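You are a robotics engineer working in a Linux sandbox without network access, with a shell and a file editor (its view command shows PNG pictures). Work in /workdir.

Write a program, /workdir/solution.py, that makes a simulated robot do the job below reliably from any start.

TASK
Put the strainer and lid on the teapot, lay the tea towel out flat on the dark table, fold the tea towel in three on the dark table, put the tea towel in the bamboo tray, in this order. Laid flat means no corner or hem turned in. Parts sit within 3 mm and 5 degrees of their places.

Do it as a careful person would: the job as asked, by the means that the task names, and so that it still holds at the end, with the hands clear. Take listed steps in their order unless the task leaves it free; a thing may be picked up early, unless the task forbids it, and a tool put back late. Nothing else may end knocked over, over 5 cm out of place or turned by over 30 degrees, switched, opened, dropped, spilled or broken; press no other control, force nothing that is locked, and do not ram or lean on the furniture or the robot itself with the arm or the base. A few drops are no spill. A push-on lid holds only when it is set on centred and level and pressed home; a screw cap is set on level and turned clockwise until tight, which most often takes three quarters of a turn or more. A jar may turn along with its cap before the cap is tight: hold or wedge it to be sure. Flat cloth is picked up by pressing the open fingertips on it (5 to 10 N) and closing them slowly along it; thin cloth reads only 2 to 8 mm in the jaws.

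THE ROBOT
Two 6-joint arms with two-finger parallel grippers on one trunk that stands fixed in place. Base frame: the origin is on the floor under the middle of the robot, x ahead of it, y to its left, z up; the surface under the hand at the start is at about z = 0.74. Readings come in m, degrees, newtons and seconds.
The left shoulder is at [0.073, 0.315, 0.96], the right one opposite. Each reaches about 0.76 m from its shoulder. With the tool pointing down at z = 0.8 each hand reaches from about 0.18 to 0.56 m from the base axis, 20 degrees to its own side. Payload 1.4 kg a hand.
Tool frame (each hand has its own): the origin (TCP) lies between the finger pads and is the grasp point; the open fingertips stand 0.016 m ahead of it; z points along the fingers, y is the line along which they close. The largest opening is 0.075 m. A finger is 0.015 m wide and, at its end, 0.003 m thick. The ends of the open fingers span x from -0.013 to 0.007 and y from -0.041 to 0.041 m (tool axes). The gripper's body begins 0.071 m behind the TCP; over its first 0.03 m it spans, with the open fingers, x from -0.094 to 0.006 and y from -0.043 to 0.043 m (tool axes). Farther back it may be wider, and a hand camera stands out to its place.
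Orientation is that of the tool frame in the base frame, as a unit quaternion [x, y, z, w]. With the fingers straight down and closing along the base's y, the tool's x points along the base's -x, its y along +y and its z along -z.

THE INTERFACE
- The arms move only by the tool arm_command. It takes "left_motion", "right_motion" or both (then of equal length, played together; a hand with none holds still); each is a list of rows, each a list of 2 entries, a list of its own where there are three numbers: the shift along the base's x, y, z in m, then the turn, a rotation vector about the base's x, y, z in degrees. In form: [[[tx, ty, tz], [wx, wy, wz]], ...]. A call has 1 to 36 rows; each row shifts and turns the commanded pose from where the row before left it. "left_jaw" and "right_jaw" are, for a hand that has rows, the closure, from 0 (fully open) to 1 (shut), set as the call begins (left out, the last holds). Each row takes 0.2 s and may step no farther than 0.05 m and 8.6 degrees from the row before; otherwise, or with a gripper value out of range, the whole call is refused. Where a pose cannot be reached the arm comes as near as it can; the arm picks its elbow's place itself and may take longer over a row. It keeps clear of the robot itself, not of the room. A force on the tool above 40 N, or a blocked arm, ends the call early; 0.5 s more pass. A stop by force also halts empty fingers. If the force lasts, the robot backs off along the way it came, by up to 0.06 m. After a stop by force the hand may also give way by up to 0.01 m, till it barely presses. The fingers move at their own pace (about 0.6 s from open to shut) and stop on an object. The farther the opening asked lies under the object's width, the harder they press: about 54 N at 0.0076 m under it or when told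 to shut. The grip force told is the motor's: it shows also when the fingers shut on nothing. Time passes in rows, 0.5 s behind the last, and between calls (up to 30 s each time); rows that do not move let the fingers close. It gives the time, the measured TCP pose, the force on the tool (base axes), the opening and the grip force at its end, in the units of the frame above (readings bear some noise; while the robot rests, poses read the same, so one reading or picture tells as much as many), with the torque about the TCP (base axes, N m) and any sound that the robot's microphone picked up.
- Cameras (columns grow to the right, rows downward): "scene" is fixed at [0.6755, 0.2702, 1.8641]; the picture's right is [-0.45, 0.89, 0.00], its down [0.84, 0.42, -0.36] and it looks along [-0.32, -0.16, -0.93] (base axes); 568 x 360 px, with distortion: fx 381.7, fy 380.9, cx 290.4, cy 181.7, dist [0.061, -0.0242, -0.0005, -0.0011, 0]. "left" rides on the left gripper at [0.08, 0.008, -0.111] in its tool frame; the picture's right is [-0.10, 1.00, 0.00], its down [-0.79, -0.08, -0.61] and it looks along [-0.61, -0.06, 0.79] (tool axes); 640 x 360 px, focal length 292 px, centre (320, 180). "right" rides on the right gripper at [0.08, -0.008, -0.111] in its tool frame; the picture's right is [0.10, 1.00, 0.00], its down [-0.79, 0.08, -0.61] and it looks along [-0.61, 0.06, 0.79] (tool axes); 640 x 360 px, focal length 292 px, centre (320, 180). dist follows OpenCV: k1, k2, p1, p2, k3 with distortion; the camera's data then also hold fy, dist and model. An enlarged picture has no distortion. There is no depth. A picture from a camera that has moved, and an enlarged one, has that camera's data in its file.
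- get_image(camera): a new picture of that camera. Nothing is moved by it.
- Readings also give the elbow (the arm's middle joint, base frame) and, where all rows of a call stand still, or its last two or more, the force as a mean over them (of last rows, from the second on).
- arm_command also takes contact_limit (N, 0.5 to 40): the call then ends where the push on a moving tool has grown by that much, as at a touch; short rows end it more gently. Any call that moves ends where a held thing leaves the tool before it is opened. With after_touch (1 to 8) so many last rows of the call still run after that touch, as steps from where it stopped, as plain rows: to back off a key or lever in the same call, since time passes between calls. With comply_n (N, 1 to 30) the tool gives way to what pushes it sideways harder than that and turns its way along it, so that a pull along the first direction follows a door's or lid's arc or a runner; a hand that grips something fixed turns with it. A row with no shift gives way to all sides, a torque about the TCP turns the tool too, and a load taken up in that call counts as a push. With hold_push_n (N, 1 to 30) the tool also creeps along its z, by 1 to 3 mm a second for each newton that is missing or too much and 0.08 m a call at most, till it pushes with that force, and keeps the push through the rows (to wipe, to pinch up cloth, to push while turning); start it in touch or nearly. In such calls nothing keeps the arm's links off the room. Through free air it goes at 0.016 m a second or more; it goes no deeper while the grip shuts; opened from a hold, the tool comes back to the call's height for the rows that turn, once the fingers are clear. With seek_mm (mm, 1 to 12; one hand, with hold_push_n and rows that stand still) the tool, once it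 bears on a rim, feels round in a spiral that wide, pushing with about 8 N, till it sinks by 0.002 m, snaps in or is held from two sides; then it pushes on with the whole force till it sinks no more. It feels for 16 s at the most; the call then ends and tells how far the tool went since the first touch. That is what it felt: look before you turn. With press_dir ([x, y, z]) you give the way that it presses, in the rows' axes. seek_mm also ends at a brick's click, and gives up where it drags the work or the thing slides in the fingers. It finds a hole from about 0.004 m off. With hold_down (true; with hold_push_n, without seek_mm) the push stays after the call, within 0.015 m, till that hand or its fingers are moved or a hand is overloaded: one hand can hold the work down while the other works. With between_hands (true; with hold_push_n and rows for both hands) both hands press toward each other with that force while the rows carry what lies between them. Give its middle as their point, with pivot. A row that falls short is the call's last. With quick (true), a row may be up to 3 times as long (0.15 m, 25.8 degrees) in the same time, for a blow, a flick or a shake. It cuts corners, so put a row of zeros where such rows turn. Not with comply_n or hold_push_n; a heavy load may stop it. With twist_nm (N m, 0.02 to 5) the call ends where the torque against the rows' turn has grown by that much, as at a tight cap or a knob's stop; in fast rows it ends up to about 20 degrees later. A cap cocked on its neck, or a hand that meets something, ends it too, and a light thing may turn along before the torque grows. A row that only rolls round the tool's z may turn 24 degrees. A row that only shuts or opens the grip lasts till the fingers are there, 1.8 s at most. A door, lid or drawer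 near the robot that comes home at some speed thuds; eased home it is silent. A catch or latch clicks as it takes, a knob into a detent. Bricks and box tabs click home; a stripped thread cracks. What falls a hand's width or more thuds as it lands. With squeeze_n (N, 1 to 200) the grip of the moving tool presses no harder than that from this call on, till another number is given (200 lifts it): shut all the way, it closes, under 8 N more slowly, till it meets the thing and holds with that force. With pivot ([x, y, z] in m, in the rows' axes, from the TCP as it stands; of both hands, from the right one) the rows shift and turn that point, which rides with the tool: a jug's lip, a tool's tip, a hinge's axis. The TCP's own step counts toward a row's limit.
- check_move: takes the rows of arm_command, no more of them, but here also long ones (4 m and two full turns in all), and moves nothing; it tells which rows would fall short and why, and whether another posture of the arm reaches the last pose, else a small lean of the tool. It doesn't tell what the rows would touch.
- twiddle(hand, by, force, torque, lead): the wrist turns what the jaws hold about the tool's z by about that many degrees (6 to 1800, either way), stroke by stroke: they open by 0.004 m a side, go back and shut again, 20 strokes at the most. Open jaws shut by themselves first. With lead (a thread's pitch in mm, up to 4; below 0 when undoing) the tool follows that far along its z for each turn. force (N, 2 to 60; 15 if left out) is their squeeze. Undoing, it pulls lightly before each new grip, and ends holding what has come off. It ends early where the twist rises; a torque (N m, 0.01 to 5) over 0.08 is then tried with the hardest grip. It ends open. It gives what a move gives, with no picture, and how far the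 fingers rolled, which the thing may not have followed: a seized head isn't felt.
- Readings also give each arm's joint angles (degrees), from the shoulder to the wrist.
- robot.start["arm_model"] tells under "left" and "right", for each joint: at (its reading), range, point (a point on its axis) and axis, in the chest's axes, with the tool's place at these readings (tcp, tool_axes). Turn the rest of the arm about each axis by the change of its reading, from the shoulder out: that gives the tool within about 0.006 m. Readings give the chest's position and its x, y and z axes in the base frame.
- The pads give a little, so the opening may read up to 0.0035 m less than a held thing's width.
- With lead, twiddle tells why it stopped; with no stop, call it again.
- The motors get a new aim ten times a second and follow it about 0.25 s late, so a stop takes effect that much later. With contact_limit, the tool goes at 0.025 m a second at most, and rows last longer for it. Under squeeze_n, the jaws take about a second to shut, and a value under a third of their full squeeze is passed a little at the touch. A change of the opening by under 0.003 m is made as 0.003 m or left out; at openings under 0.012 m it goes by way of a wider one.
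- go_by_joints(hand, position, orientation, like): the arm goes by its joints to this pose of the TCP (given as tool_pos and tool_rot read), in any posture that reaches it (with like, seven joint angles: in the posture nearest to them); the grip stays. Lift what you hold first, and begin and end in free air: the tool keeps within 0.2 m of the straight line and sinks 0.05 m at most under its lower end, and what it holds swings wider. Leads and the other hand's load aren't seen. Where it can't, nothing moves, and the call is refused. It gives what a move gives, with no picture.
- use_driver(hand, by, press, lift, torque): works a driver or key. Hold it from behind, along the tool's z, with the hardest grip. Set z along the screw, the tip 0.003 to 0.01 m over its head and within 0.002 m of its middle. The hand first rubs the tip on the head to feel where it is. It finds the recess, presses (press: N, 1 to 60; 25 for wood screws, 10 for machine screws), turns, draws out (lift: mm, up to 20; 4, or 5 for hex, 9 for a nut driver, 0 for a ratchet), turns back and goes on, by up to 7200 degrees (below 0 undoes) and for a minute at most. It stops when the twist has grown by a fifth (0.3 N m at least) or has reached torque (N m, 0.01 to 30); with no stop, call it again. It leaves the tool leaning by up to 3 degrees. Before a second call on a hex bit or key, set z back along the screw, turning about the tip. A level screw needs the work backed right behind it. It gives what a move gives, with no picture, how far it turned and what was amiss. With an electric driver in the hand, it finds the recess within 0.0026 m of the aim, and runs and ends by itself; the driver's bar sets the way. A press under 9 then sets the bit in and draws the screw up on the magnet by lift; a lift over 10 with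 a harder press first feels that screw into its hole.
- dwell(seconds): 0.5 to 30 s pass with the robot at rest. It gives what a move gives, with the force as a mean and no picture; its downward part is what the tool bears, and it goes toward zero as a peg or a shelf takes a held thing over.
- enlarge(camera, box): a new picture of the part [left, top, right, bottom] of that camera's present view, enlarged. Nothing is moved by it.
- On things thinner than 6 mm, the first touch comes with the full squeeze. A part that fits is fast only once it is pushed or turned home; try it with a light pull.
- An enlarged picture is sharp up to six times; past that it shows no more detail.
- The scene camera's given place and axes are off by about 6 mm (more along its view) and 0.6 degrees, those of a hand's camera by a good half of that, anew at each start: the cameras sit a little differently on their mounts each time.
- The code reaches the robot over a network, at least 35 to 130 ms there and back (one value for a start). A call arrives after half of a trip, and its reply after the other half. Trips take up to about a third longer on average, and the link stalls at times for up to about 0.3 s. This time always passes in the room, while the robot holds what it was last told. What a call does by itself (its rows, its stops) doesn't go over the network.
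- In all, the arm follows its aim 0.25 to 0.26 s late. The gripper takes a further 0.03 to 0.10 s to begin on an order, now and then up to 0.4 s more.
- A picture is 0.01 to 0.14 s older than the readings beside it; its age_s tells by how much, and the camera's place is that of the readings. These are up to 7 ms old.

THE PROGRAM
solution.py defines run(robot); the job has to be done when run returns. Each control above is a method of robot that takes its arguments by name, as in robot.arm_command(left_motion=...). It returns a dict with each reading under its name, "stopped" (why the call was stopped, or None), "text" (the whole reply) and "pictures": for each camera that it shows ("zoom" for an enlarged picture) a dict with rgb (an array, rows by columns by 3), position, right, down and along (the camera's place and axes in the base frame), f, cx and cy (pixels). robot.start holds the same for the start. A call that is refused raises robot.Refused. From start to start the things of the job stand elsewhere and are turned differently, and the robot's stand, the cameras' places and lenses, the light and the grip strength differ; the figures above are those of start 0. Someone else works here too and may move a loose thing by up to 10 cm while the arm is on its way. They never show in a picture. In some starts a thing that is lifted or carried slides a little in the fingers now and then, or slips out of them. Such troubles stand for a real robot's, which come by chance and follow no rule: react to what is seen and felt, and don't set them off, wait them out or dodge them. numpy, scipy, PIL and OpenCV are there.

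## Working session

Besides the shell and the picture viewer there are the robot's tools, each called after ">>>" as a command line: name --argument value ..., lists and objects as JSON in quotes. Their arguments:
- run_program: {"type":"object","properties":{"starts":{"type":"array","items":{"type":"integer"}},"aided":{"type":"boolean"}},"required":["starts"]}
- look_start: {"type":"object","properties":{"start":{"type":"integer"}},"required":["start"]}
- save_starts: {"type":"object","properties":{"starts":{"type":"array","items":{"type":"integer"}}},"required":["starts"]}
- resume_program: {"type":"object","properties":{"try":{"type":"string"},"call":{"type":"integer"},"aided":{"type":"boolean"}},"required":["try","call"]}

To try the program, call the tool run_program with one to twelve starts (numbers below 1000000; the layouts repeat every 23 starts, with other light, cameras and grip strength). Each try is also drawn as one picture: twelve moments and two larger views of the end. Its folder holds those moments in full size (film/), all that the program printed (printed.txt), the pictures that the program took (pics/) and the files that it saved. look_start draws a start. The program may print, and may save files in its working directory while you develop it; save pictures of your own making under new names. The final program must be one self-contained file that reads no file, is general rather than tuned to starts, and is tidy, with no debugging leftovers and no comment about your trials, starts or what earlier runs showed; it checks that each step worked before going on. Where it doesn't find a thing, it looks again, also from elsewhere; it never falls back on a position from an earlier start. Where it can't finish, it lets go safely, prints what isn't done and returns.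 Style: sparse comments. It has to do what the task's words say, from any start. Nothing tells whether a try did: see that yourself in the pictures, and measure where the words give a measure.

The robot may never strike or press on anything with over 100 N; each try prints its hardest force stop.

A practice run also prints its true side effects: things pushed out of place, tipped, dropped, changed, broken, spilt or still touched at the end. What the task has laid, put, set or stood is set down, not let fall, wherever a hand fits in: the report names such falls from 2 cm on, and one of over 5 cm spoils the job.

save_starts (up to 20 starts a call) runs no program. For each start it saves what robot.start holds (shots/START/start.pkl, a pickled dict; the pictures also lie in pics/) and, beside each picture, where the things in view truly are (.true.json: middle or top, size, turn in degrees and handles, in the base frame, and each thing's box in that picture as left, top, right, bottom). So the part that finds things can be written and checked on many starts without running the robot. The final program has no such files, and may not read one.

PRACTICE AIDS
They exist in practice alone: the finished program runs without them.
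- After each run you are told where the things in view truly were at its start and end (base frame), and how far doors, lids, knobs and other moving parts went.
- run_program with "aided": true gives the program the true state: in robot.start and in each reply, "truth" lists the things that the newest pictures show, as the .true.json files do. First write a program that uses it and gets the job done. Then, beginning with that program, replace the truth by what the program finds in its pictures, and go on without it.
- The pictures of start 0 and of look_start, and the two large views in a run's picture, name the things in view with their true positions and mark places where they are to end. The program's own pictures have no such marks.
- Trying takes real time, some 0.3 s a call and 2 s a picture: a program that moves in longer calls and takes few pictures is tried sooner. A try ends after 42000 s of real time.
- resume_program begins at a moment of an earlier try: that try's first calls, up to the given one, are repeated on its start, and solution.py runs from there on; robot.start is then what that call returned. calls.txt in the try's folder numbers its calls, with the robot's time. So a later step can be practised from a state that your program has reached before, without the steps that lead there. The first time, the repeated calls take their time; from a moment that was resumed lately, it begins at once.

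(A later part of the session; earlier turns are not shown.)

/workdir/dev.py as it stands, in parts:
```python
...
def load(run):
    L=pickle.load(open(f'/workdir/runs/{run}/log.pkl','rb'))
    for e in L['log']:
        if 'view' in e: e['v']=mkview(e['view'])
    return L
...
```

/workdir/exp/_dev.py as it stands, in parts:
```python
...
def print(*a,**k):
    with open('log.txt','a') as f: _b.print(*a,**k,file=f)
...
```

```bash
cd /workdir && cat src/a_base.py src/b_see.py
```

```text
"""Closes the teapot, then spreads, folds and stows the tea towel."""
import copy

import cv2
import numpy as np
from scipy import linalg, ndimage, optimize
from scipy.spatial.transform import Rotation

HANDS = ("left", "right")
UP = np.array([0.0, 0.0, 1.0])
TIP = 0.016
TABLE = 0.74


class Failure(Exception):
    pass


def unit(v):
    v = np.asarray(v, float)
    return v / (np.linalg.norm(v, axis=-1, keepdims=True) + 1e-12)


def norm(v):
    return np.linalg.norm(v, axis=-1)


def dot(a, b):
    return (a * b).sum(-1)


def left_of(v):
    return np.array([-v[1], v[0]])


def at(xy, z):
    return np.array([xy[0], xy[1], z], float)


def heading(deg):
    return np.array([np.cos(np.radians(deg)), np.sin(np.radians(deg))])


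def bearing(v):
    return float(np.degrees(np.arctan2(v[1], v[0])))


def wrap(deg):
    return (deg + 180.0) % 360.0 - 180.0


def turn(rotvec_deg):
    return Rotation.from_rotvec(rotvec_deg, degrees=True).as_matrix()


def turn_of(matrix):
    return Rotation.from_matrix(matrix).as_rotvec(degrees=True)


def tool(yaw=0.0, lean=0.0, roll=0.0):
    """Fingers down, leaning toward the heading yaw, closing across it."""
    return turn([0, 0, yaw]) @ turn([0, 180 - lean, 0]) @ turn([roll, 0, 0])


class View:
    """A picture and the pinhole camera that took it."""

    def __init__(self, pic):
        self.rgb = np.ascontiguousarray(pic["rgb"], np.uint8)
        self.pos = np.array(pic["position"], float)
        u, _, vt = np.linalg.svd(np.column_stack([pic["right"], pic["down"], pic["along"]]))
        self.rot = u @ vt
        self.f = np.array([pic["f"], pic.get("fy", pic["f"])], float)
        self.c = np.array([pic["cx"], pic["cy"]], float) - 0.5
        if "dist" in pic:
            k = np.array([[self.f[0], 0, self.c[0]], [0, self.f[1], self.c[1]], [0, 0, 1]])
            self.rgb = cv2.undistort(self.rgb, k, np.array(pic["dist"], float))

    def pixel(self, p):
        q = (np.asarray(p, float) - self.pos) @ self.rot
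        return q[..., :2] / np.maximum(q[..., 2:], 1e-3) * self.f + self.c

    def ray(self, px):
        q = (np.asarray(px, float) - self.c) / self.f
        return np.concatenate([q, np.ones_like(q[..., :1])], -1) @ self.rot.T

    def point(self, px, z):
        d = self.ray(px)
        return self.pos + d * ((z - self.pos[2]) / np.minimum(d[..., 2], -1e-3))[..., None]

    def sample(self, image, points):
        px = self.pixel(points).astype(np.float32)
        return cv2.remap(image, px[..., 0], px[..., 1], cv2.INTER_LINEAR)

    def moved(self, error, pivot):
        """The same picture from a camera turned (degrees) about pivot and shifted (mm)."""
        view = copy.copy(self)
        r = turn(error[:3])
        view.rot, view.pos = r @ self.rot, pivot + r @ (self.pos - pivot) + error[3:] / 1000
        return view


class Grid:
    """A level raster on the table; rows run along x, columns along y."""

    def __init__(self, low, high, cell):
        self.low, self.cell = np.array(low, float), cell
        self.shape = tuple(np.round((np.array(high) - self.low) / cell).astype(int))

    def points(self, z=TABLE):
        xy = self.place(np.indices(self.shape).transpose(1, 2, 0))
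        return np.dstack([xy, np.full(self.shape, z)])

    def place(self, index):
        return self.low + np.asarray(index) * self.cell

    def index(self, p):
        return (np.asarray(p)[..., :2] - self.low) / self.cell

    def read(self, image, p):
        u = self.index(p)
        return ndimage.map_coordinates(image, [u[..., 0].ravel(), u[..., 1].ravel()], order=1).reshape(u.shape[:-1])


class Arm:
    """Closed-form kinematics, with the dimensions taken from the robot's arm model."""

    def __init__(self, model, chest):
        p = np.array(model["point"]) + chest
        axis = np.array(model["axis"])
        axes = np.array(model["tool_axes"]).T
        self.base = p[0, :2]
        self.side = np.sign(axis[0, 2])
        self.shoulder = np.array([norm(p[1, :2] - p[0, :2]), p[1, 2]])
        self.upper, self.fore = norm(p[3] - p[1]), norm(p[4] - p[3])
        centre = p[5] + axis[5] * ((p[6] - p[5]) @ axis[5])
        self.link = norm(centre - p[4])
        self.wrist = axes.T @ (centre - np.array(model["tcp"]) - chest)
        bend = np.degrees(np.arccos(unit(p[3] - p[1]) @ unit(p[4] - p[3])))
        self.kink = model["at"][3] - bend
        self.range = np.array(model["range"])[[0, 1, 3, 4, 5, 6]]
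        self.range[2, 0] = -180

    def solve(self, pos, rot):
        """For one pose or many: joint angles, the joints' axes and places, and the reach to spare."""
        x, y, z = np.moveaxis(rot, -1, 0)
        w = pos + rot @ self.wrist
        out = unit((w - at(self.base, 0)) * [1, 1, 0])
        across = np.cross(UP, out)
        pitch = np.arctan2(dot(z, out), z[..., 2]) % (2 * np.pi)

        def pitched(angle):
            return np.sin(angle)[..., None] * out + np.cos(angle)[..., None] * UP

        shoulder = at(self.base, self.shoulder[1]) + out * self.shoulder[0]
        d = w - self.link * pitched(pitch) - shoulder
        c = np.clip((dot(d, d) - self.upper ** 2 - self.fore ** 2) / (2 * self.upper * self.fore), -1, 1)
        bend = np.arccos(c)
        lift = np.arctan2(dot(d, out), d[..., 2]) - np.arctan2(self.fore * np.sin(bend), self.upper + self.fore * c)
        hinge = pitched(pitch - np.pi / 2)
        q = np.degrees(np.stack([self.side * np.arctan2(out[..., 1], out[..., 0]), lift, bend, pitch - lift - bend,
                                 np.arccos(np.clip(-dot(z, across), -1, 1)),
                                 np.arctan2(dot(y, hinge), -dot(x, hinge))], -1))
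        q[..., 2:4] += [self.kink, -self.kink]
        axes = np.stack([0 * z + UP, across, across, across, hinge, z], -2)
        foot = 0 * w + at(self.base, 0)
        places = np.stack([foot, shoulder, shoulder + self.upper * pitched(lift), shoulder + d, w, w], -2)
        return q, axes, places, self.upper + self.fore - norm(d)

    def margin(self, pos, rot):
        """Room to the nearest joint limit in degrees; at full stretch 2 mm count as one."""
        q, _, _, slack = self.solve(pos, rot)
        return np.minimum(np.minimum(q - self.range[:, 0], self.range[:, 1] - q).min(-1), slack * 500)


def blur(image, sigma):
    return cv2.GaussianBlur(np.asarray(image, np.float32), (0, 0), sigma)


def disc(radius):
    return cv2.getStructuringElement(cv2.MORPH_ELLIPSE, (2 * radius + 1,) * 2)


def morph(mask, operation, radius):
    return cv2.morphologyEx(mask.astype(np.uint8), operation, disc(radius)) > 0


def blobs(mask, least=1):
    """The connected parts of a mask, largest first."""
    _, labels, stats, _ = cv2.connectedComponentsWithStats(mask.astype(np.uint8))
    order = 1 + np.argsort(-stats[1:, cv2.CC_STAT_AREA])
    return [labels == k for k in order[:12] if stats[k, cv2.CC_STAT_AREA] >= least]


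class Colours:
    """Masks of a picture by log colour ratios, which shading leaves alone."""

    def __init__(self, rgb, sigma=1.0):
        r, self.light, b = np.log(blur(rgb, sigma) + 1).transpose(2, 0, 1)
        self.warm, self.leafy = r - b, self.light - (r + b) / 2
        lit = self.light > 3.2
        self.blue = lit & (self.warm < -0.27) & (self.leafy > -0.07) & (self.light > 3.7)
        self.green = lit & (self.leafy > 0.075) & (abs(self.warm) < 0.2)
        self.bamboo = lit & (self.warm > 0.5) & (self.leafy > 0.06)
        self.wood = lit & (self.warm > 0.13) & (self.leafy < 0.03)


def grain(view, grid, cloth=False):
    """The table's grain (or also flat cloth's checks) from above, at even contrast, and its mask."""
    colours = Colours(view.rgb, 1.5)
    points = grid.points()
    steep = norm(points - view.pos) < 2.1 * (view.pos[2] - TABLE)
    wood = morph(morph(colours.wood, cv2.MORPH_OPEN, 3), cv2.MORPH_ERODE, 3)
    if cloth:
        towel = towel_mask(view.rgb)
        wood = morph(morph(colours.wood | towel, cv2.MORPH_CLOSE, 3), cv2.MORPH_ERODE, 3)
    mask = ((view.sample(wood.astype(np.float32), points) > 0.99) & steep).astype(np.float32)
    image = blur(view.rgb, max(0.3, 0.4 * grid.cell * view.f[0] / (view.pos[2] - TABLE)))
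    level = view.sample(np.log(np.maximum(image[..., 0] - 0.6 * image[..., 2], 0) + 8), points)

    def mean(values, across, along):
        sigma = np.array([across, along]) / grid.cell
        return ndimage.gaussian_filter(values * mask, sigma) / (ndimage.gaussian_filter(mask, sigma) + 1e-4)

    band = mean(level, 0.0015, 0.003) - mean(level, 0.007, 0.007)
    return band / np.sqrt(mean(band ** 2, 0.012, 0.012) + 1e-5) * mask, mask


def towel_mask(rgb):
    """Blue checks and the white ones that adjoin them."""
    c = Colours(rgb, 0.8)
    blue = morph(c.blue, cv2.MORPH_OPEN, 1)
    if blue.sum() < 30:
        return blue
    near = morph(blue, cv2.MORPH_DILATE, 4) & ~blue
    white = near & (c.light > np.percentile(c.light[near], 80))
    warm, light = np.median(c.warm[white]), np.median(c.light[white])
    pale = (c.warm < warm + 0.13) & (c.light > light - 0.55) & ~c.green
    shaded = (c.warm < warm + 0.04) & (c.light > light - 1.0) & ~c.green
    mask = morph(blue | pale | shaded, cv2.MORPH_OPEN, 1)
    count, labels = cv2.connectedComponents(mask.astype(np.uint8))
    share = np.bincount(labels[blue & mask], minlength=count) / np.bincount(labels.ravel(), minlength=count)
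    return (share > 0.15)[labels] & mask


class Ground:
    """The table as the scene camera shows it, for placing the hand cameras."""

    def __init__(self):
        self.grid = Grid([0.0, -1.0], [1.1, 1.0], 0.002)
        self.grain = np.zeros(self.grid.shape, np.float32)

    def add(self, view, cloth=False):
        band, _ = grain(view, self.grid, cloth)
        frame = np.pad(np.ones(np.array(view.rgb.shape[:2]) - 12, np.float32), 6)
        inside = view.sample(frame, self.grid.points()) > 0.99
        self.grain[inside] = band[inside]

    def locate(self, view, pivot, mean, spread, cloth=False):
        """The error of a hand camera's pose, given a prior for it; None if the match is poor."""
        guess = view.moved(mean, pivot)
        corner = np.round(self.grid.index(guess.point([320, 90], TABLE))).astype(int) - 100
        reach = int(np.clip(np.sqrt(spread[3:5, 3:5].trace()), 5, 30) * 1.2)
        corner = np.clip(corner, reach, np.array(self.grid.shape) - 200 - reach)
        grid = Grid(self.grid.place(corner), self.grid.place(corner + 200), self.grid.cell)
        band, mask = grain(guess, grid, cloth)
        if mask.sum() < 1500:
            return None
        around = self.grain[corner[0] - reach:corner[0] + 200 + reach, corner[1] - reach:corner[1] + 200 + reach]
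        quad = np.array([[40, 40], [40, 160], [160, 160], [160, 40]], np.float32)
        quad_px = guess.pixel(np.c_[grid.place(quad), np.full(4, TABLE)])
        count = int(np.clip(np.sqrt(np.linalg.det(spread[:3, :3])) * 20, 25, 600))
        weight = np.linalg.inv(np.linalg.cholesky(spread))
        starts = []
        for error in np.random.default_rng(0).multivariate_normal(mean, spread, count):
            error[3:5] = mean[3:5]
            target = grid.index(view.moved(error, pivot).point(quad_px, TABLE)).astype(np.float32)
            warped = cv2.warpPerspective(band, cv2.getPerspectiveTransform(quad[:, ::-1].copy(), target[:, ::-1].copy()), (200, 200))
            _, best, _, (j, i) = cv2.minMaxLoc(cv2.matchTemplate(around, warped, cv2.TM_CCORR))
            error[3:5] += (np.array([i, j]) - reach) * grid.cell * 1000
            starts.append((best / np.sqrt((warped ** 2).sum() + 1), error))
        cells = np.argwhere(mask > 0)
        cells = cells[::max(1, len(cells) // 5000)]
        px, seen = guess.pixel(np.c_[grid.place(cells), np.full(len(cells), TABLE)]), band[tuple(cells.T)]
        scale = np.sqrt(mask.sum() / len(cells) / 25)

        def expected(error):
            return self.grid.read(self.grain, view.moved(error, pivot).point(px, TABLE))

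        def residual(error):
            return np.r_[(expected(error) - 0.7 * seen) * scale / 0.7, weight @ (error - mean)]

        def slope(error):
            steps = np.diag([0.05] * 3 + [0.3] * 3)
            return np.stack([(residual(error + e) - residual(error - e)) / (2 * e.sum()) for e in steps], 1)

        fits = [optimize.least_squares(residual, error, slope, x_scale=[0.3] * 3 + [1] * 3, max_nfev=20)
                for _, error in sorted(starts, key=lambda s: -s[0])[:6]]
        fit = max(fits, key=lambda f: np.corrcoef(expected(f.x), seen)[0, 1] - 0.002 * (f.fun[-6:] ** 2).sum())
        match = np.corrcoef(expected(fit.x), seen)[0, 1]
        if not match > 0.45:
            return None
        return fit.x, np.linalg.inv(fit.jac[:-6].T @ fit.jac[:-6] + 1e-3 * np.eye(6)), match


def fingertips(views):
    """Pixels of the two open fingertips, from several pictures of one hand camera."""
    votes = []
    for view in views:
        c = Colours(view.rgb, 0.7)
        inner = np.zeros(c.light.shape, bool)
        inner[205:235, 212:228] = inner[205:235, 412:428] = True
        warm, light = np.median(c.warm[inner]), np.median(c.light[inner])
        votes.append((abs(c.warm - warm) < 0.14) & (c.light < light + 0.55))
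    mask = morph(np.mean(votes, 0) > 0.6, cv2.MORPH_OPEN, 1)
    tips = []
    for left in (200, 360):
        parts = [b for b in blobs(mask[100:200, left:left + 80], 200) if b[-1].any()]
        if not parts:
            return None
        rows, columns = np.nonzero(parts[0])
        tips.append([left + columns[rows < rows.min() + 3].mean(), 100 + rows.min() - 0.5])
    return np.array(tips)


class Drift:
    """Learns how far a hand truly is from its reading: joint offsets plus a local rest."""

    LOCAL = np.diag([0.4, 0.4, 0.3, 2.0, 2.5, 2.0]) ** 2
    NOISE = np.diag([0.25, 0.25, 0.2, 1.0, 2.0, 1.0]) ** 2

    def __init__(self, arm):
        self.arm = arm
        self.poses, self.errors, self.spreads = [], [], []
        self.inverse = None

    def describe(self, pos, rot):
        q, axes, places, _ = self.arm.solve(pos, rot)
        axes = np.r_[1.8 * axes, np.diag([0.5, 0.5, 1.0])]
        places = np.r_[places, [[0.45, 0, TABLE]] * 3]
        twists = np.c_[axes, np.cross(np.radians(axes), pos - places) * 1000]
        return q, np.r_[twists, np.c_[np.zeros((3, 3)), np.diag([13, 13, 6])]].T

    def kernel(self, a, b):
        return a[1] @ b[1].T + self.LOCAL * np.exp(-0.5 * (((a[0] - b[0]) / 25) ** 2).sum())

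    def predict(self, pos, rot):
        here = self.describe(pos, rot)
        spread = self.kernel(here, here) + self.NOISE
        if not self.poses:
            return np.zeros(6), spread
        k = np.hstack([self.kernel(here, other) for other in self.poses])
        return k @ self.inverse @ np.concatenate(self.errors), spread - k @ self.inverse @ k.T

    def add(self, pos, rot, error, spread):
        self.poses.append(self.describe(pos, rot))
        self.errors.append(error)
        self.spreads.append(spread + self.NOISE)
        k = np.block([[self.kernel(a, b) for b in self.poses] for a in self.poses])
        self.inverse = np.linalg.inv(k + linalg.block_diag(*self.spreads))
```

```bash
cd /workdir && cat src/c_rig.py src/d_room.py exp/_dev.py exp/e4.py dev.py mont.py
```

```text
class Rig:
    """The robot, with hand poses and hand pictures in the scene camera's frame."""

    FINGERTIPS = np.array([[0.0055, -0.0404, TIP], [0.0055, 0.0404, TIP]])

    def __init__(self, robot):
        self.robot = robot
        self.state = robot.start
        chest = np.array(robot.start["chest position"])
        self.arms = {h: Arm(robot.start["arm_model"][h], chest) for h in HANDS}
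        self.drift = {h: Drift(self.arms[h]) for h in HANDS}
        self.mount = {h: np.zeros(3) for h in HANDS}
        self.scene = View(robot.start["pictures"]["scene"])
        self.ground = Ground()

    def call(self, name, **args):
        reply = getattr(self.robot, name)(**args)
        if "left_tool_pos" in reply:
            self.state = reply
        return reply

    def reading(self, hand):
        return np.array(self.state[hand + "_tool_pos"]), Rotation.from_quat(self.state[hand + "_tool_rot"]).as_matrix()

    def pose(self, hand):
        pos, rot = self.reading(hand)
        error = self.drift[hand].predict(pos, rot)[0]
        return pos + error[3:] / 1000, turn(error[:3]) @ rot

    def pos(self, hand):
        return self.pose(hand)[0]

    def rot(self, hand):
        return self.pose(hand)[1]

    def as_read(self, hand, pos, rot):
        error = self.drift[hand].predict(pos, rot)[0]
        return pos - error[3:] / 1000, turn(-error[:3]) @ rot

    def force(self, hand):
        return np.array(self.state.get(hand + "_mean force") or self.state[hand + "_wrist_force"])

    def width(self, hand):
        return self.state[hand + "_gripper_width"]

    def picture(self, camera, box=None):
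        if box is None:
            view = View(self.call("get_image", camera=camera)["pictures"][camera])
        else:
            view = View(self.call("enlarge", camera=camera, box=[int(round(b)) for b in box])["pictures"]["zoom"])
        if camera in HANDS:
            view.pos = view.pos + self.reading(camera)[1] @ self.mount[camera]
        return view

    def placed(self, hand, view):
        pos, rot = self.reading(hand)
        return view.moved(self.drift[hand].predict(pos, rot)[0], pos)

    def look(self, camera, box=None):
        view = self.picture(camera, box)
        return self.placed(camera, view) if camera in HANDS else view

    def close_up(self, camera, points, whole=None):
        """An enlarged picture that just holds the given points."""
        whole = whole or self.scene
        px = whole.pixel(points).reshape(-1, 2)
        size = np.array(whole.rgb.shape[1::-1])
        half = size / 2 * np.clip((np.ptp(px, axis=0) / size).max(), 1 / 6, 1)
        middle = np.clip((px.min(0) + px.max(0)) / 2, half, size - half)
        return self.look(camera, np.r_[middle - half, middle + half])

    def learn(self, hand, view, pos, rot, cloth=False):
        mean, spread = self.drift[hand].predict(pos, rot)
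        found = self.ground.locate(view, pos, mean, spread * 2, cloth)
        if found:
            self.drift[hand].add(pos, rot, *found[:2])
        return found

    def sight(self, hand, cloth=False):
        """A hand picture that also refines where the hand is."""
        view = self.picture(hand)
        self.learn(hand, view, *self.reading(hand), cloth)
        return self.placed(hand, view)

    def fit_mount(self, hand, shots):
        tips = fingertips([view for view, _, _ in shots])
        if tips is None:
            return False
        view, pos, rot = shots[0]

        def residual(shift):
            return np.r_[(view.pixel(pos + (self.FINGERTIPS - shift / 1000) @ rot.T) - tips).ravel(), shift / 4]

        fit = optimize.least_squares(residual, np.zeros(3))
        if abs(fit.fun).max() > 3:
            return False
        self.mount[hand] = self.mount[hand] + fit.x / 1000
        for view, _, rot in shots:
            view.pos = view.pos + rot @ fit.x / 1000
        return True

    def send(self, rows, jaws=None, **options):
        """Plays rows of any number; returns why they were stopped, if they were."""
        count = len(next(iter(rows.values())))
        for first in range(0, count, 36):
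            args = {h + "_motion": [[np.round(t, 5).tolist(), np.round(w, 3).tolist()]
                                    for t, w in r[first:first + 36]] for h, r in rows.items()}
            args.update({h + "_jaw": float(j) for h, j in (jaws or {}).items()})
            stopped = self.call("arm_command", **args, **options)["stopped"]
            if stopped:
                return stopped
        return None

    def move(self, paths, step=0.045, swing=8.4, jaws=None, **options):
        """Takes each hand through its poses (position, rotation), the hands in step."""
        rows = {h: [] for h in paths}
        last = {h: self.reading(h) for h in paths}
        for k in range(len(next(iter(paths.values())))):
            goal = {h: self.as_read(h, *paths[h][k]) for h in paths}
            legs = {h: (goal[h][0] - last[h][0], turn_of(goal[h][1] @ last[h][1].T)) for h in paths}
            n = max(1, int(np.ceil(max(max(norm(t) / step, norm(w) / swing) for t, w in legs.values()))))
            for h, (t, w) in legs.items():
                rows[h] += [(t / n, w / n)] * n
            last = goal
        return self.send(rows, jaws, **options)

    def shift(self, shifts, step=0.02, **options):
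        n = max(1, int(np.ceil(max(norm(by) for by in shifts.values()) / step)))
        return self.send({h: [(np.array(by) / n, np.zeros(3))] * n for h, by in shifts.items()}, **options)

    def jaws(self, closure, rows=1, **options):
        return self.send({h: [(np.zeros(3), np.zeros(3))] * rows for h in closure}, closure, **options)

    def polar(self, hand, angle, radius, z, lean=0.0):
        """A pose by its bearing (outward is positive) and distance from the arm's foot."""
        yaw = angle if hand == "left" else -angle
        return at(self.arms[hand].base + radius * heading(yaw), z), tool(yaw, lean)

    def park(self, hands=HANDS):
        return self.move({h: [self.polar(h, 65, 0.26, 1.0)] for h in hands})

    def calibrate(self):
        """Finds each hand camera's place from its fingertips, and each hand's from the table's grain."""
        for x in (0.35, 0.6):
            for y in (-0.35, 0.0, 0.35):
                self.ground.add(self.close_up("scene", Grid([x - 0.14, y - 0.18], [x + 0.28, y + 0.36], 0.02).points()[:15, :19]))
        shots = {h: [] for h in HANDS}
        for angle, radius, z in ((10, 0.3, 0.97), (-10, 0.36, 0.93), (-25, 0.42, 0.9)):
            self.move({h: [self.polar(h, angle, radius, z)] for h in HANDS}, jaws=dict.fromkeys(HANDS, 0))
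            for h in HANDS:
                shots[h].append((self.picture(h), *self.reading(h)))
        for h in HANDS:
            print(h, self.fit_mount(h, shots[h]), self.mount[h])
            for shot in shots[h]:
                r = self.learn(h, *shot)
                print('  ', r and (r[0].round(1), round(r[2], 2)))


class Room:
    """What stands on the table, as the scene camera shows it."""

    RIM = TABLE + 0.022
    POT_TOP = TABLE + 0.076

    def __init__(self):
        self.near = self.far = self.ends = None
        self.tray = self.pot = None
        self.pot_axis = np.array([1.0, 0.0])
        self.parts = {}

    def survey(self, view):
        grid = Grid([0.0, -1.0], [1.1, 1.0], 0.002)
        colours = Colours(view.rgb)

        def parts(mask, z, least):
            flat = view.sample(mask.astype(np.float32), grid.points(z)) > 0.5
            return blobs(flat, least / grid.cell ** 2)

        for top in parts(morph(colours.wood | colours.bamboo, cv2.MORPH_OPEN, 2), TABLE, 0.15)[:1]:
            xs = grid.low[0] + grid.cell * np.nonzero(top.sum(1) * grid.cell > 0.15)[0]
            ys = grid.low[1] + grid.cell * np.nonzero(top.sum(0) * grid.cell > 0.1)[0]
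            self.near, self.far, self.ends = xs[0], max(xs[-1], xs[0] + 0.5), ys[[0, -1]]
        if self.near is None:
            return
        for tray in parts(morph(colours.bamboo, cv2.MORPH_CLOSE, 2), self.RIM - 0.006, 0.05)[:1]:
            middle, size, angle = cv2.minAreaRect(grid.place(np.argwhere(tray)).astype(np.float32))
            axis = heading(angle if size[0] > size[1] else angle + 90)
            self.tray = np.array(middle), axis * np.sign(axis[0]), np.array([max(size), min(size)]) / 2
        green = morph(colours.green, cv2.MORPH_CLOSE, 1)
        for blob in parts(green, TABLE + 0.045, 0.001):
            blob = ndimage.binary_fill_holes(morph(blob, cv2.MORPH_CLOSE, 4))
            depth = cv2.distanceTransform(blob.astype(np.uint8), cv2.DIST_L2, 5) * grid.cell
            middle = grid.place(np.argwhere(depth > 0.85 * depth.max()).mean(0))
            if not self.on_table(middle):
                continue
            if 0.04 < depth.max() < 0.065:
                spread = grid.place(np.argwhere(blob)) - middle
                self.pot, self.pot_axis = middle, np.linalg.eigh(spread.T @ spread)[1][:, 1]

    def on_table(self, p, inset=0.0):
        return ((p[..., 0] > self.near + inset) & (p[..., 0] < self.far - inset)
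                & (p[..., 1] > self.ends[0] + inset) & (p[..., 1] < self.ends[1] - inset))

    def off_tray(self, p):
        """Level distance from the tray's rim, below zero inside it."""
        middle, axis, half = self.tray
        d = abs((p[..., :2] - middle) @ np.array([axis, left_of(axis)]).T) - half
        return norm(np.maximum(d, 0)) + np.minimum(d.max(-1), 0)

    def solids(self):
        """Upright cylinders (middle, radius, top) round the tea things."""
        pot = [(self.pot, 0.053, self.POT_TOP + 0.005), (self.pot, 0.032, self.POT_TOP + 0.04)]
        pot += [(self.pot + s * self.pot_axis * 0.072, 0.025, self.POT_TOP) for s in (1, -1)]
        return pot + [(p[:2], 0.033, p[2]) for p in self.parts.values()]

    def off_things(self, p):
        return np.min([norm(p[..., :2] - middle) - radius for middle, radius, _ in self.solids()], 0)

    def clearance(self, p, solids=None):
        """Distance of points from the table, the wall behind it, the robot's stand and the things."""
        x, y, z = np.moveaxis(p, -1, 0)
        columns = [(norm(p[..., :2] - middle) - radius, top) for middle, radius, top in solids or self.solids()]
        columns += [(abs(self.off_tray(p) + 0.003) - 0.003, self.RIM), (np.maximum(x - 0.13, abs(y) - 0.4), 0.92)]
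        gaps = [np.hypot(np.maximum(d, 0), np.maximum(z - top, 0)) + np.minimum(np.maximum(d, z - top), 0)
                for d, top in columns]
        return np.min(gaps + [z - TABLE, self.far - x], 0)


class Planner:
    """Chooses how a hand is turned along a path of its fingertips."""

    BODY = np.array([[x, y, -0.082, 0.012] for x in (-0.085, -0.044, -0.003) for y in (-0.04, 0.04)]
                    + [[-0.02, y, -0.035, 0.012] for y in (-0.025, 0.025)]
                    + [[-0.044, 0, z, 0.04] for z in (-0.125, -0.175)]
                    + [[0.085, 0, -0.115, 0.025], [0.035, 0, -0.13, 0.015]])

    def __init__(self, rig, room):
        self.rig, self.room = rig, room
        self.angles = np.array([(yaw, lean, roll) for yaw in range(-180, 180, 10)
                                for lean in (-25, -12, 0, 10, 20, 30, 38, 48, 60, 75)
                                for roll in (-30, -15, 0, 15, 30)], float)
        self.rots = Rotation.from_euler("ZYX", self.angles * [1, -1, 1] + [0, 180, 0], degrees=True).as_matrix()

    def strain(self, hand, tip, rots, solids=None):
        """Zero for poses with room to spare, over one where joints or things are in the way."""
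        pos = tip - TIP * rots[..., 2]
        error = self.rig.drift[hand].predict(tip, tool(bearing(tip[:2] - self.rig.arms[hand].base), 20))[0]
        margin = self.rig.arms[hand].margin(pos - error[3:] / 1000, turn(-error[:3]) @ rots)
        body = pos[..., None, :] + self.BODY[:, :3] @ np.swapaxes(rots, -1, -2)
        gap = (self.room.clearance(body, solids) - self.BODY[:, 3]).min(-1)
        return (np.maximum(0, 9 - margin) / 7) ** 2 + (np.maximum(0, 0.018 - gap) / 0.012) ** 2

    def grip(self, hand, tip, closing, slack=40.0):
        """The best level-jawed turn for a pinch whose jaws should close along a bearing, and its cost."""
        level = (self.angles[:, 2] == 0) & (self.angles[:, 1] <= 38)
        angles, rots = self.angles[level], self.rots[level]
        askew = abs(wrap(2 * (angles[:, 0] + 90 - closing))) / 2
        cost = (askew / slack) ** 2 + (angles[:, 1] / 45) ** 2
        cost = cost + 2 * sum(self.strain(hand, at(tip, z), rots) for z in (TABLE, TABLE + 0.05))
        return rots[cost.argmin()], cost.min()

    def route(self, hand, tips, start, wishes=None):
        """Poses through the tips that turn the hand little, near the wished turns where given."""
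        best, rots, back = np.zeros(1), start[None], []
        for k, tip in enumerate(tips):
            cost = 4 * self.strain(hand, tip, self.rots)
            if wishes is not None and wishes[k] is not None:
                cost += 3 - np.einsum("nij,ij->n", self.rots, wishes[k])
            keep = np.argsort(cost + 0.05 * (3 - np.einsum("nij,ij->n", self.rots, start)))[:400]
            total = best[:, None] + 1.5 * (3 - rots.reshape(-1, 9) @ self.rots[keep].reshape(-1, 9).T) + cost[keep]
            best, rots = total.min(0), self.rots[keep]
            back.append((rots, total.argmin(0)))
        path, k = [], best.argmin()
        for tip, (rots, previous) in zip(tips[::-1], back[::-1]):
            path.append((tip - TIP * rots[k][:, 2], rots[k]))
            k = previous[k]
        return path[::-1], best.min()


import time as _time, json as _json
np.set_printoptions(precision=4, suppress=True, linewidth=200)
_T0=_time.time()
import builtins as _b
def print(*a,**k):
    with open('log.txt','a') as f: _b.print(*a,**k,file=f)
def truth(rig, name, reply=None):
    for t in (reply or rig.state).get('truth',[]):
        if t['name']==name: return t
def rep(rig, tag, hands=HANDS):
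    s=rig.state
    print(f"[{tag}] t={s['t']} real={_time.time()-_T0:.0f} stop={s['stopped']}", *[f"\n    {h}: p={rig.pos(h)} F={rig.force(h)} w={rig.width(h)} gf={s[h+'_gripper_force']} z={rig.rot(h)[:,2]}" for h in hands])
def tow(rig):
    r=rig.call('get_image',camera='scene'); t=truth(rig,'tea towel',r)
    print('    towel',t and (t['own_corners'],t['lies_open'],t['top_z']))
    return t
import pickle as _pk
_LOG=[]
def keep(rig, tag, view, **extra):
    _LOG.append(dict(tag=tag, view=dict(view.__dict__), state={k:v for k,v in rig.state.items() if k not in('pictures','text')}, **extra))
    return view
def dump(robot):
    _pk.dump(dict(log=_LOG, start={k:v for k,v in robot.start.items() if k!='pictures'}), open('log.pkl','wb'))
def rep(rig, tag, hands=HANDS):
    s=rig.state
    print(f"[{tag}] t={s['t']} real={_time.time()-_T0:.0f} {(s['stopped'] or '')[:70]}", *[f"| {h[0]}: {rig.pos(h).round(3)} F={rig.force(h).round(0)} w={rig.width(h)*1000:.1f} gf={s[h+'_gripper_force']}" for h in hands])
def tow(rig, reply=None):
    r=reply or rig.call('get_image',camera='scene'); t=truth(rig,'tea towel',r)
    if t:
        c=np.array(t['own_corners'])
        print('    towel',t['own_corners'],'open',t['lies_open'],'top',t['top_z'],'sides',norm(c-np.roll(c,-1,0)).round(3),'diag',norm(c[:2]-c[2:]).round(3))
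    return t
def best_tool(rig,h,p,close_dir,leans=(0,10,20,30,38)):
    best=None
    for yaw in range(-180,180,10):
        for lean in leans:
            R=tool(yaw,lean); m=min(rig.arms[h].margin(at(p,z)-TIP*R[:,2],R) for z in (0.72,0.80))
            dev=abs(wrap(2*(yaw+90-close_dir)))/2
            cost=dev/30+lean/30+max(0,8-m)
            if best is None or cost<best[0]: best=(cost,yaw,lean)
    return best[1:]
def checkpoint(rig, name, **extra):
    n=rig.calls
    d={k:v for k,v in rig.__dict__.items() if k not in ('robot','state')}
    ser=lambda o: ('obj',type(o).__name__,{k:ser(v) for k,v in o.__dict__.items()}) if type(o).__name__ in globals() and hasattr(o,'__dict__') and not isinstance(o,np.ndarray) else ({k:ser(v) for k,v in o.items()} if isinstance(o,dict) else ([ser(v) for v in o] if isinstance(o,list) else o))
    _pk.dump(ser(dict(rig=d,extra=extra)),open(f'ck_{name}.pkl','wb')); print('checkpoint',name,'call',n)
def restore(robot, path):
    def de(o):
        if isinstance(o,tuple) and len(o)==3 and isinstance(o[0],str) and o[0]=='obj':
            c=globals()[o[1]]; x=c.__new__(c); x.__dict__.update({k:de(v) for k,v in o[2].items()}); return x
        if isinstance(o,dict): return {k:de(v) for k,v in o.items()}
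        if isinstance(o,list): return [de(v) for v in o]
        return o
    d=de(_pk.load(open(path,'rb'))); rig=Rig.__new__(Rig); rig.__dict__.update(d['rig']); rig.robot=robot; rig.state=robot.start; rig.calls=0
    if 'left_tool_pos' not in rig.state: rig.call('dwell',seconds=0.5)
    return rig,d['extra']
_call=Rig.call
def _counted(self,name,**a):
    self.calls=getattr(self,'calls',0)+1
    return _call(self,name,**a)
Rig.call=_counted
def run(robot):
    rig=Rig(robot)
    rig.park()
    c=np.array(truth(rig,'tea towel',robot.start)['centre'])
    G=Grid(c[:2]-.17,c[:2]+.17,0.001)
    v=keep(rig,'heap',rig.close_up('scene',G.points()[::20,::20]))
    m=blobs(v.sample(towel_mask(v.rgb).astype(np.float32),G.points(0.745))>0.5)[0]
    P=G.place(np.argwhere(m)); H=P[cv2.convexHull(P.astype(np.float32),returnPoints=False)[:,0]]
    D=norm(H[:,None]-H[None]); i,j=np.unravel_index(D.argmax(),D.shape)
    ends=sorted([H[i],H[j]],key=lambda p:-p[1])
    rig.calibrate(); rep(rig,'cal')
    T={};R={}
    for h,e in zip(HANDS,ends):
        inward=unit(P[norm(P-e)<0.04].mean(0)-e)
        T[h]=e+inward*0.015
        y,l=best_tool(rig,h,T[h],bearing(inward)+90); R[h]=tool(y,l); print(h,T[h],y,l)
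    tp=lambda h,z:(at(T[h],z)-TIP*R[h][:,2],R[h])
    rig.move({h:[tp(h,0.86)] for h in HANDS},jaws={h:0.4 for h in HANDS}); rep(rig,'hover')
    for h in HANDS: keep(rig,h,rig.sight(h),target=T[h])
    rep(rig,'sighted')
    rig.move({h:[tp(h,0.77)] for h in HANDS},step=0.03); rep(rig,'low')
    rig.move({h:[tp(h,0.725)] for h in HANDS},step=0.015); rep(rig,'press')
    for h in HANDS: keep(rig,h,rig.look(h),target=T[h])
    rig.jaws({h:1 for h in HANDS},rows=2); rep(rig,'shut')
    rig.shift({h:[0,0,0.08] for h in HANDS}); rep(rig,'lift'); tow(rig,rig.state)
    for h in HANDS: keep(rig,h,rig.look(h),target=T[h])
    def hold(d,z,x=0.42): return {h:[(np.array([x,s*d/2-0.03,z]),tool(-s*30,40))] for h,s in zip(HANDS,(1,-1))}
    rig.move(hold(0.28,1.06)); rep(rig,'up'); tow(rig)
    for d in (0.36,0.41,0.44,0.46,0.48):
        rig.move(hold(d,1.06),step=0.02); rep(rig,f'd {d}'); tow(rig)
    dump(robot)
import glob,pickle,sys,json,time
for _p in sorted(glob.glob('/workdir/src/*.py')):
    exec(compile(open(_p).read(),_p,'exec'))
from mont import mont
np.set_printoptions(precision=4, suppress=True, linewidth=200)
def mkview(d):
    v=View.__new__(View); v.__dict__.update(d); return v
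def load(run):
    L=pickle.load(open(f'/workdir/runs/{run}/log.pkl','rb'))
    for e in L['log']:
        if 'view' in e: e['v']=mkview(e['view'])
    return L
def pic(path):
    d=json.load(open(path[:-4]+'.json')); d['rgb']=cv2.imread(path)[...,::-1]; return View(d)
def bgr(im): return np.ascontiguousarray(im[...,::-1])
import sys, cv2, numpy as np
def mont(files, out, cols=3, w=560, labels=None):
    ims=[]
    for k,f in enumerate(files):
        im=cv2.imread(f) if isinstance(f,str) else f
        h=int(w*0.6)
        s=min(w/im.shape[1],h/im.shape[0]); im=cv2.resize(im,None,fx=s,fy=s,interpolation=cv2.INTER_AREA)
        c=np.zeros((h,w,3),np.uint8); c[:im.shape[0],:im.shape[1]]=im[:h,:w]
        lab=labels[k] if labels else (f.split('/')[-1][:-4] if isinstance(f,str) else str(k))
        cv2.putText(c,lab,(4,16),0,0.5,(0,255,255),1); ims.append(c)
    while len(ims)%cols: ims.append(np.zeros_like(ims[0]))
    cv2.imwrite(out,np.vstack([np.hstack(ims[i:i+cols]) for i in range(0,len(ims),cols)]))
if __name__=='__main__':
    mont(sys.argv[3:],'tmp/m.png',int(sys.argv[1]),int(sys.argv[2]))
```

View /workdir/start0/pics/000_scene.png

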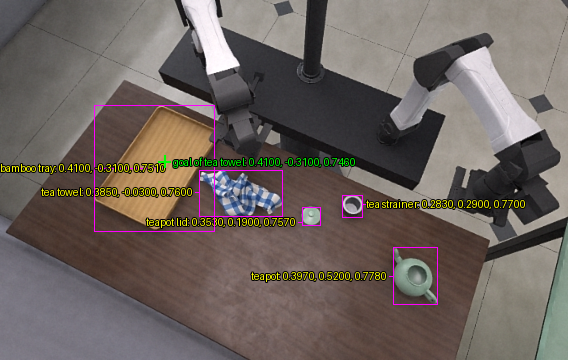

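```bash
cd /workdir && ls runs/007_start0 runs/007_start0/* | head -80; cat shots/0/*scene*.true.json 2>/dev/null | head -100 || ls shots/0
```

```text
runs/007_start0/calls.txt
runs/007_start0/film.png
runs/007_start0/log.pkl
runs/007_start0/log.txt
runs/007_start0/printed.txt
runs/007_start0/solution.py

runs/007_start0:
calls.txt
film
film.png
log.pkl
log.txt
pics
printed.txt
solution.py

runs/007_start0/film:
00_0s.png
01_7s.png
02_21s.png
03_27s.png
04_31s.png
05_32s.png
06_32s.png
07_33s.png
08_34s.png
09_35s.png
10_37s.png
11_37s.png

runs/007_start0/pics:
000_left.json
000_left.png
000_right.json
000_right.png
000_scene.json
000_scene.png
002_zoom.json
002_zoom.png
003_zoom.json
003_zoom.png
004_zoom.json
004_zoom.png
005_zoom.json
005_zoom.png
006_zoom.json
006_zoom.png
007_zoom.json
007_zoom.png
008_zoom.json
008_zoom.png
011_left.json
011_left.png
012_right.json
012_right.png
014_left.json
014_left.png
015_right.json
015_right.png
017_left.json
017_left.png
018_right.json
018_right.png
021_left.json
021_left.png
022_right.json
022_right.png
025_left.json
025_left.png
026_right.json
026_right.png
030_left.json
030_left.png
031_right.json
031_right.png
033_scene.json
033_scene.png
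035_scene.json
035_scene.png
```

```bash
cd /workdir && ls shots/0 shots/0/pics; python3 -c "
import json,glob
for f in glob.glob('shots/0/**/*scene*.true.json',recursive=True):
    for t in json.load(open(f)): print(t)
"; cat runs/007_start0/log.txt; cat runs/007_start0/printed.txt | tail -20
```

```text
shots/0:
pics
start.pkl

shots/0/pics:
000_left.json
000_left.png
000_left.true.json
000_right.json
000_right.png
000_right.true.json
000_scene.json
000_scene.png
000_scene.true.json
time_s
things
left True [-0.0042  0.0009 -0.0001]
   (array([-1.3, -1.7,  3.1, 12.7, -7. , -6. ]), np.float64(0.89))
   (array([-1.6, -1.1,  3.1, 12.4, -4. , -5.4]), np.float64(0.89))
   (array([-1.7, -0.5,  3. , 14.2, -2.4, -5. ]), np.float64(0.88))
right True [ 0.0038 -0.0014 -0.0031]
   (array([ 1.1,  1.2,  1.8, 19. , -6.9, -2.7]), np.float64(0.85))
   (array([  0.2,   1.6,   1.8,  19.4, -10.9,  -3.4]), np.float64(0.89))
   (array([-0.7,  1.5,  1.9, 18.9, -8.4, -3.7]), np.float64(0.91))
[cal] t=9.8 real=66  | l: [0.457 0.119 0.895] F=[-9.  6. -3.] w=75.0 gf=0.1 | r: [ 0.46  -0.13   0.898] F=[-12.  -8.  -3.] w=75.0 gf=0.0
left [0.3735 0.0734] -80 0
right [ 0.3964 -0.1702] 80 0
[hover] t=20.8 real=112  | l: [0.372 0.074 0.873] F=[ 4. -4.  0.] w=45.0 gf=0.1 | r: [ 0.397 -0.17   0.873] F=[ 6.  3. -0.] w=45.0 gf=0.0
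[sighted] t=20.8 real=119  | l: [0.37  0.076 0.873] F=[ 4. -4.  0.] w=45.0 gf=0.1 | r: [ 0.397 -0.173  0.872] F=[ 6.  3. -0.] w=45.0 gf=0.0
[low] t=23.8 real=129  | l: [0.375 0.07  0.79 ] F=[ 0. -1.  2.] w=45.0 gf=0.2 | r: [ 0.399 -0.169  0.791] F=[3. 0. 2.] w=45.0 gf=0.0
[press] t=25.2 real=145  | l: [0.374 0.074 0.753] F=[-1.  1.  7.] w=44.9 gf=0.0 | r: [ 0.397 -0.172  0.752] F=[-5. -3.  9.] w=45.0 gf=0.2
[shut] t=27.0 real=186  | l: [0.38  0.073 0.753] F=[ 0. -1.  7.] w=3.2 gf=53.5 | r: [ 0.397 -0.17   0.752] F=[-1.  0.  8.] w=2.7 gf=54.4
[lift] t=28.4 real=213  | l: [0.371 0.078 0.815] F=[-3.  3. -1.] w=3.1 gf=54.0 | r: [ 0.393 -0.173  0.813] F=[ 3.  1. -3.] w=2.6 gf=53.5
    towel [[0.371, 0.091, 0.791], [0.344, 0.05, 0.766], [0.377, -0.169, 0.8], [0.373, -0.053, 0.787]] open 0.18 top 0.844 sides [0.055 0.224 0.117 0.144] diag [0.26  0.109]
[up] t=30.8 real=264  | l: [0.419 0.106 1.058] F=[-1. -1. -4.] w=3.1 gf=54.7 | r: [ 0.419 -0.168  1.06 ] F=[-4. -2. -4.] w=2.6 gf=54.1
    towel [[0.422, 0.109, 1.035], [0.428, 0.085, 1.033], [0.405, -0.158, 1.046], [0.404, -0.085, 1.039]] open 0.16 top 1.118 sides [0.025 0.244 0.073 0.195] diag [0.268 0.172]
[d 0.36] t=32.0 real=299  | l: [0.421 0.149 1.063] F=[ 3. -2.  2.] w=3.1 gf=53.8 | r: [ 0.423 -0.21   1.064] F=[0. 1. 2.] w=2.6 gf=53.9
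    towel [[0.425, 0.152, 1.04], [0.429, 0.119, 1.036], [0.41, -0.199, 1.05], [0.388, -0.101, 0.994]] open 0.16 top 1.124 sides [0.033 0.319 0.115 0.26 ] diag [0.351 0.228]
[d 0.41] t=33.1 real=326  | l: [0.419 0.164 1.062] F=[ 2. -5.  1.] w=3.1 gf=54.4 | r: [ 0.42  -0.226  1.061] F=[3. 4. 4.] w=2.6 gf=54.2
    towel [[0.423, 0.166, 1.039], [0.458, 0.131, 1.026], [0.405, -0.212, 1.047], [0.426, -0.103, 0.962]] open 0.13 top 1.119 sides [0.051 0.348 0.14  0.28 ] diag [0.379 0.245]
[d 0.44] t=34.2 real=345  | l: [0.419 0.171 1.063] F=[ 5. -8.  4.] w=3.2 gf=53.6 | r: [ 0.418 -0.232  1.063] F=[4. 7. 3.] w=2.6 gf=54.2
    towel [[0.423, 0.17, 1.04], [0.451, 0.129, 1.027], [0.403, -0.217, 1.05], [0.437, -0.093, 0.966]] open 0.13 top 1.116 sides [0.051 0.35  0.154 0.274] diag [0.388 0.231]
[d 0.46] t=35.3 real=362  | l: [0.422 0.178 1.064] F=[  6. -14.   2.] w=3.2 gf=54.3 | r: [ 0.42  -0.24   1.063] F=[ 1. 15.  1.] w=2.7 gf=53.3
    towel [[0.426, 0.175, 1.042], [0.461, 0.134, 1.019], [0.405, -0.222, 1.05], [0.445, -0.087, 0.972]] open 0.14 top 1.117 sides [0.059 0.362 0.161 0.272] diag [0.398 0.227]
[d 0.48] t=36.6 real=381  | l: [0.423 0.187 1.063] F=[ -2. -21.  -0.] w=3.5 gf=53.8 | r: [ 0.419 -0.242  1.063] F=[ 5. 16.  3.] w=2.9 gf=53.4
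    towel [[0.426, 0.181, 1.042], [0.455, 0.132, 1.012], [0.405, -0.222, 1.036], [0.444, -0.082, 0.975]] open 0.14 top 1.117 sides [0.064 0.358 0.158 0.272] diag [0.404 0.217]
```

View /workdir/runs/007_start0/film.png

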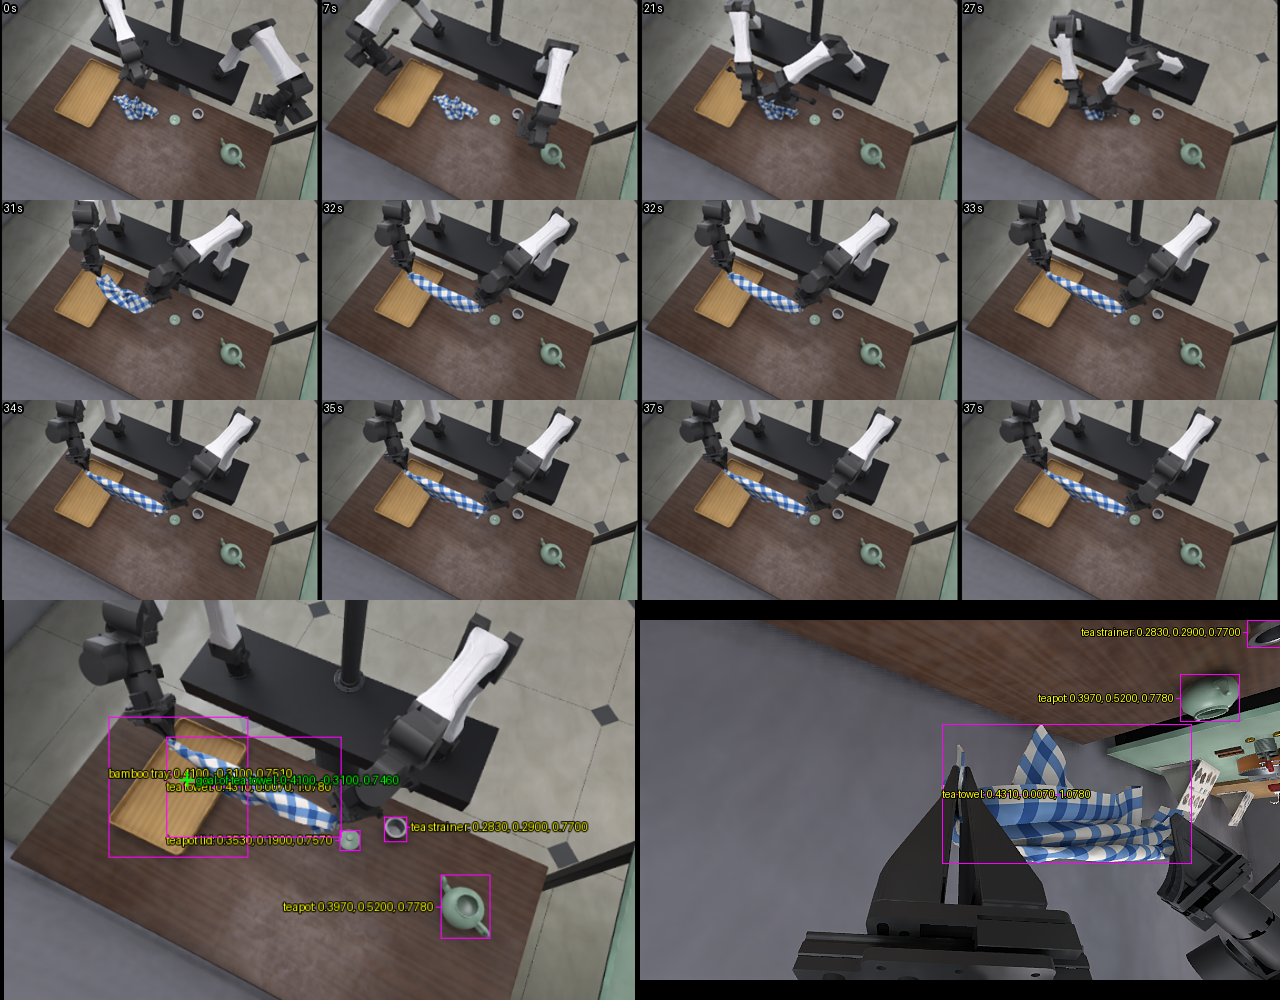

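```bash
cd /workdir && python3 -c "
import json,glob
for s in (0,20):
  for t in json.load(open(f'shots/{s}/pics/000_scene.true.json'))['things']: print(t)
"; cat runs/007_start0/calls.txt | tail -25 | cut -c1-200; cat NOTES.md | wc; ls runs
```

```text
{'name': 'teapot', 'centre': [0.397, 0.52, 0.778], 'size': [0.18, 0.101, 0.076], 'yaw': 62.0, 'tilt': 0, 'foot_top_z': [0.74, 0.816], 'box': [393, 247, 437, 304]}
{'name': 'tea strainer', 'centre': [0.283, 0.29, 0.77], 'size': [0.058, 0.058, 0.06], 'yaw': -4.0, 'tilt': 0, 'foot_top_z': [0.74, 0.8], 'box': [342, 195, 362, 217]}
{'name': 'teapot lid', 'centre': [0.353, 0.19, 0.757], 'size': [0.058, 0.058, 0.035], 'yaw': -62.0, 'tilt': 0, 'foot_top_z': [0.74, 0.775], 'box': [302, 207, 320, 225]}
{'name': 'tea towel', 'centre': [0.385, -0.03, 0.76], 'corners': [[0.399, -0.177, 0.741], [0.403, 0.072, 0.741], [0.352, 0.092, 0.741], [0.372, -0.18, 0.748]], 'top_z': 0.812, 'own_corners': [[0.403, 0.072, 0.741], [0.347, 0.009, 0.741], [0.399, -0.177, 0.741], [0.389, -0.053, 0.796]], 'lies_open': 0.18, 'box': [199, 170, 282, 216]}
{'name': 'dark table', 'top': [0.485, 0.05, 0.74], 'size': [1.28, 0.58], 'yaw': -90.0}
{'name': 'towel tray', 'top': [0.41, -0.31, 0.746], 'size': [0.218, 0.358], 'yaw': -90.0}
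{'name': 'bamboo tray', 'centre': [0.41, -0.31, 0.751], 'size': [0.23, 0.37, 0.022], 'yaw': -90.0, 'tilt': 0, 'foot_top_z': [0.74, 0.762], 'box': [94, 105, 214, 231]}
{'name': 'teapot', 'centre': [0.388, 0.026, 0.778], 'size': [0.18, 0.101, 0.076], 'yaw': 160.0, 'tilt': 0, 'foot_top_z': [0.74, 0.816], 'box': [341, 156, 381, 220]}
{'name': 'tea strainer', 'centre': [0.521, 0.212, 0.77], 'size': [0.058, 0.058, 0.06], 'yaw': -148.0, 'tilt': 0, 'foot_top_z': [0.74, 0.8], 'box': [436, 203, 465, 228]}
{'name': 'teapot lid', 'centre': [0.302, 0.284, 0.757], 'size': [0.058, 0.058, 0.035], 'yaw': -72.0, 'tilt': 0, 'foot_top_z': [0.74, 0.775], 'box': [428, 126, 451, 146]}
{'name': 'tea towel', 'centre': [0.383, -0.236, 0.763], 'corners': [[0.369, -0.343, 0.754], [0.459, -0.359, 0.742], [0.345, -0.12, 0.772], [0.296, -0.136, 0.742]], 'top_z': 0.808, 'own_corners': [[0.35, -0.123, 0.741], [0.316, -0.198, 0.741], [0.47, -0.331, 0.741], [0.35, -0.278, 0.768]], 'lies_open': 0.18, 'box': [222, 177, 303, 262]}
{'name': 'dark table', 'top': [0.485, -0.15, 0.74], 'size': [1.28, 0.58], 'yaw': -90.0}
{'name': 'towel tray', 'top': [0.41, -0.51, 0.746], 'size': [0.218, 0.358], 'yaw': -90.0}
{'name': 'bamboo tray', 'centre': [0.41, -0.51, 0.751], 'size': [0.23, 0.37, 0.022], 'yaw': -90.0, 'tilt': 0, 'foot_top_z': [0.74, 0.762], 'box': [103, 182, 224, 350]}
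16 9.9 s get_image
17 10.0 s get_image
18 20.8 s arm_command
19 20.9 s get_image
20 21.8 s get_image
21 23.8 s arm_command
22 25.2 s arm_command
23 25.3 s get_image
24 25.4 s get_image
25 27.0 s arm_command
26 28.4 s arm_command
27 28.4 s get_image
28 28.6 s get_image
29 30.8 s arm_command
30 30.8 s get_image
31 32.0 s arm_command
32 32.1 s get_image
33 33.1 s arm_command
34 33.2 s get_image
35 34.2 s arm_command
36 34.3 s get_image
37 35.3 s arm_command
38 35.4 s get_image
39 36.6 s arm_command
40 36.7 s get_image
     24     515    3164
003_start0
004_start0
005_start0
005_start3
006_start0
006_start1
006_start2
006_start3
006_start5
006_start6
007_start0
007_start10
007_start2
007_start5
008_start10
```

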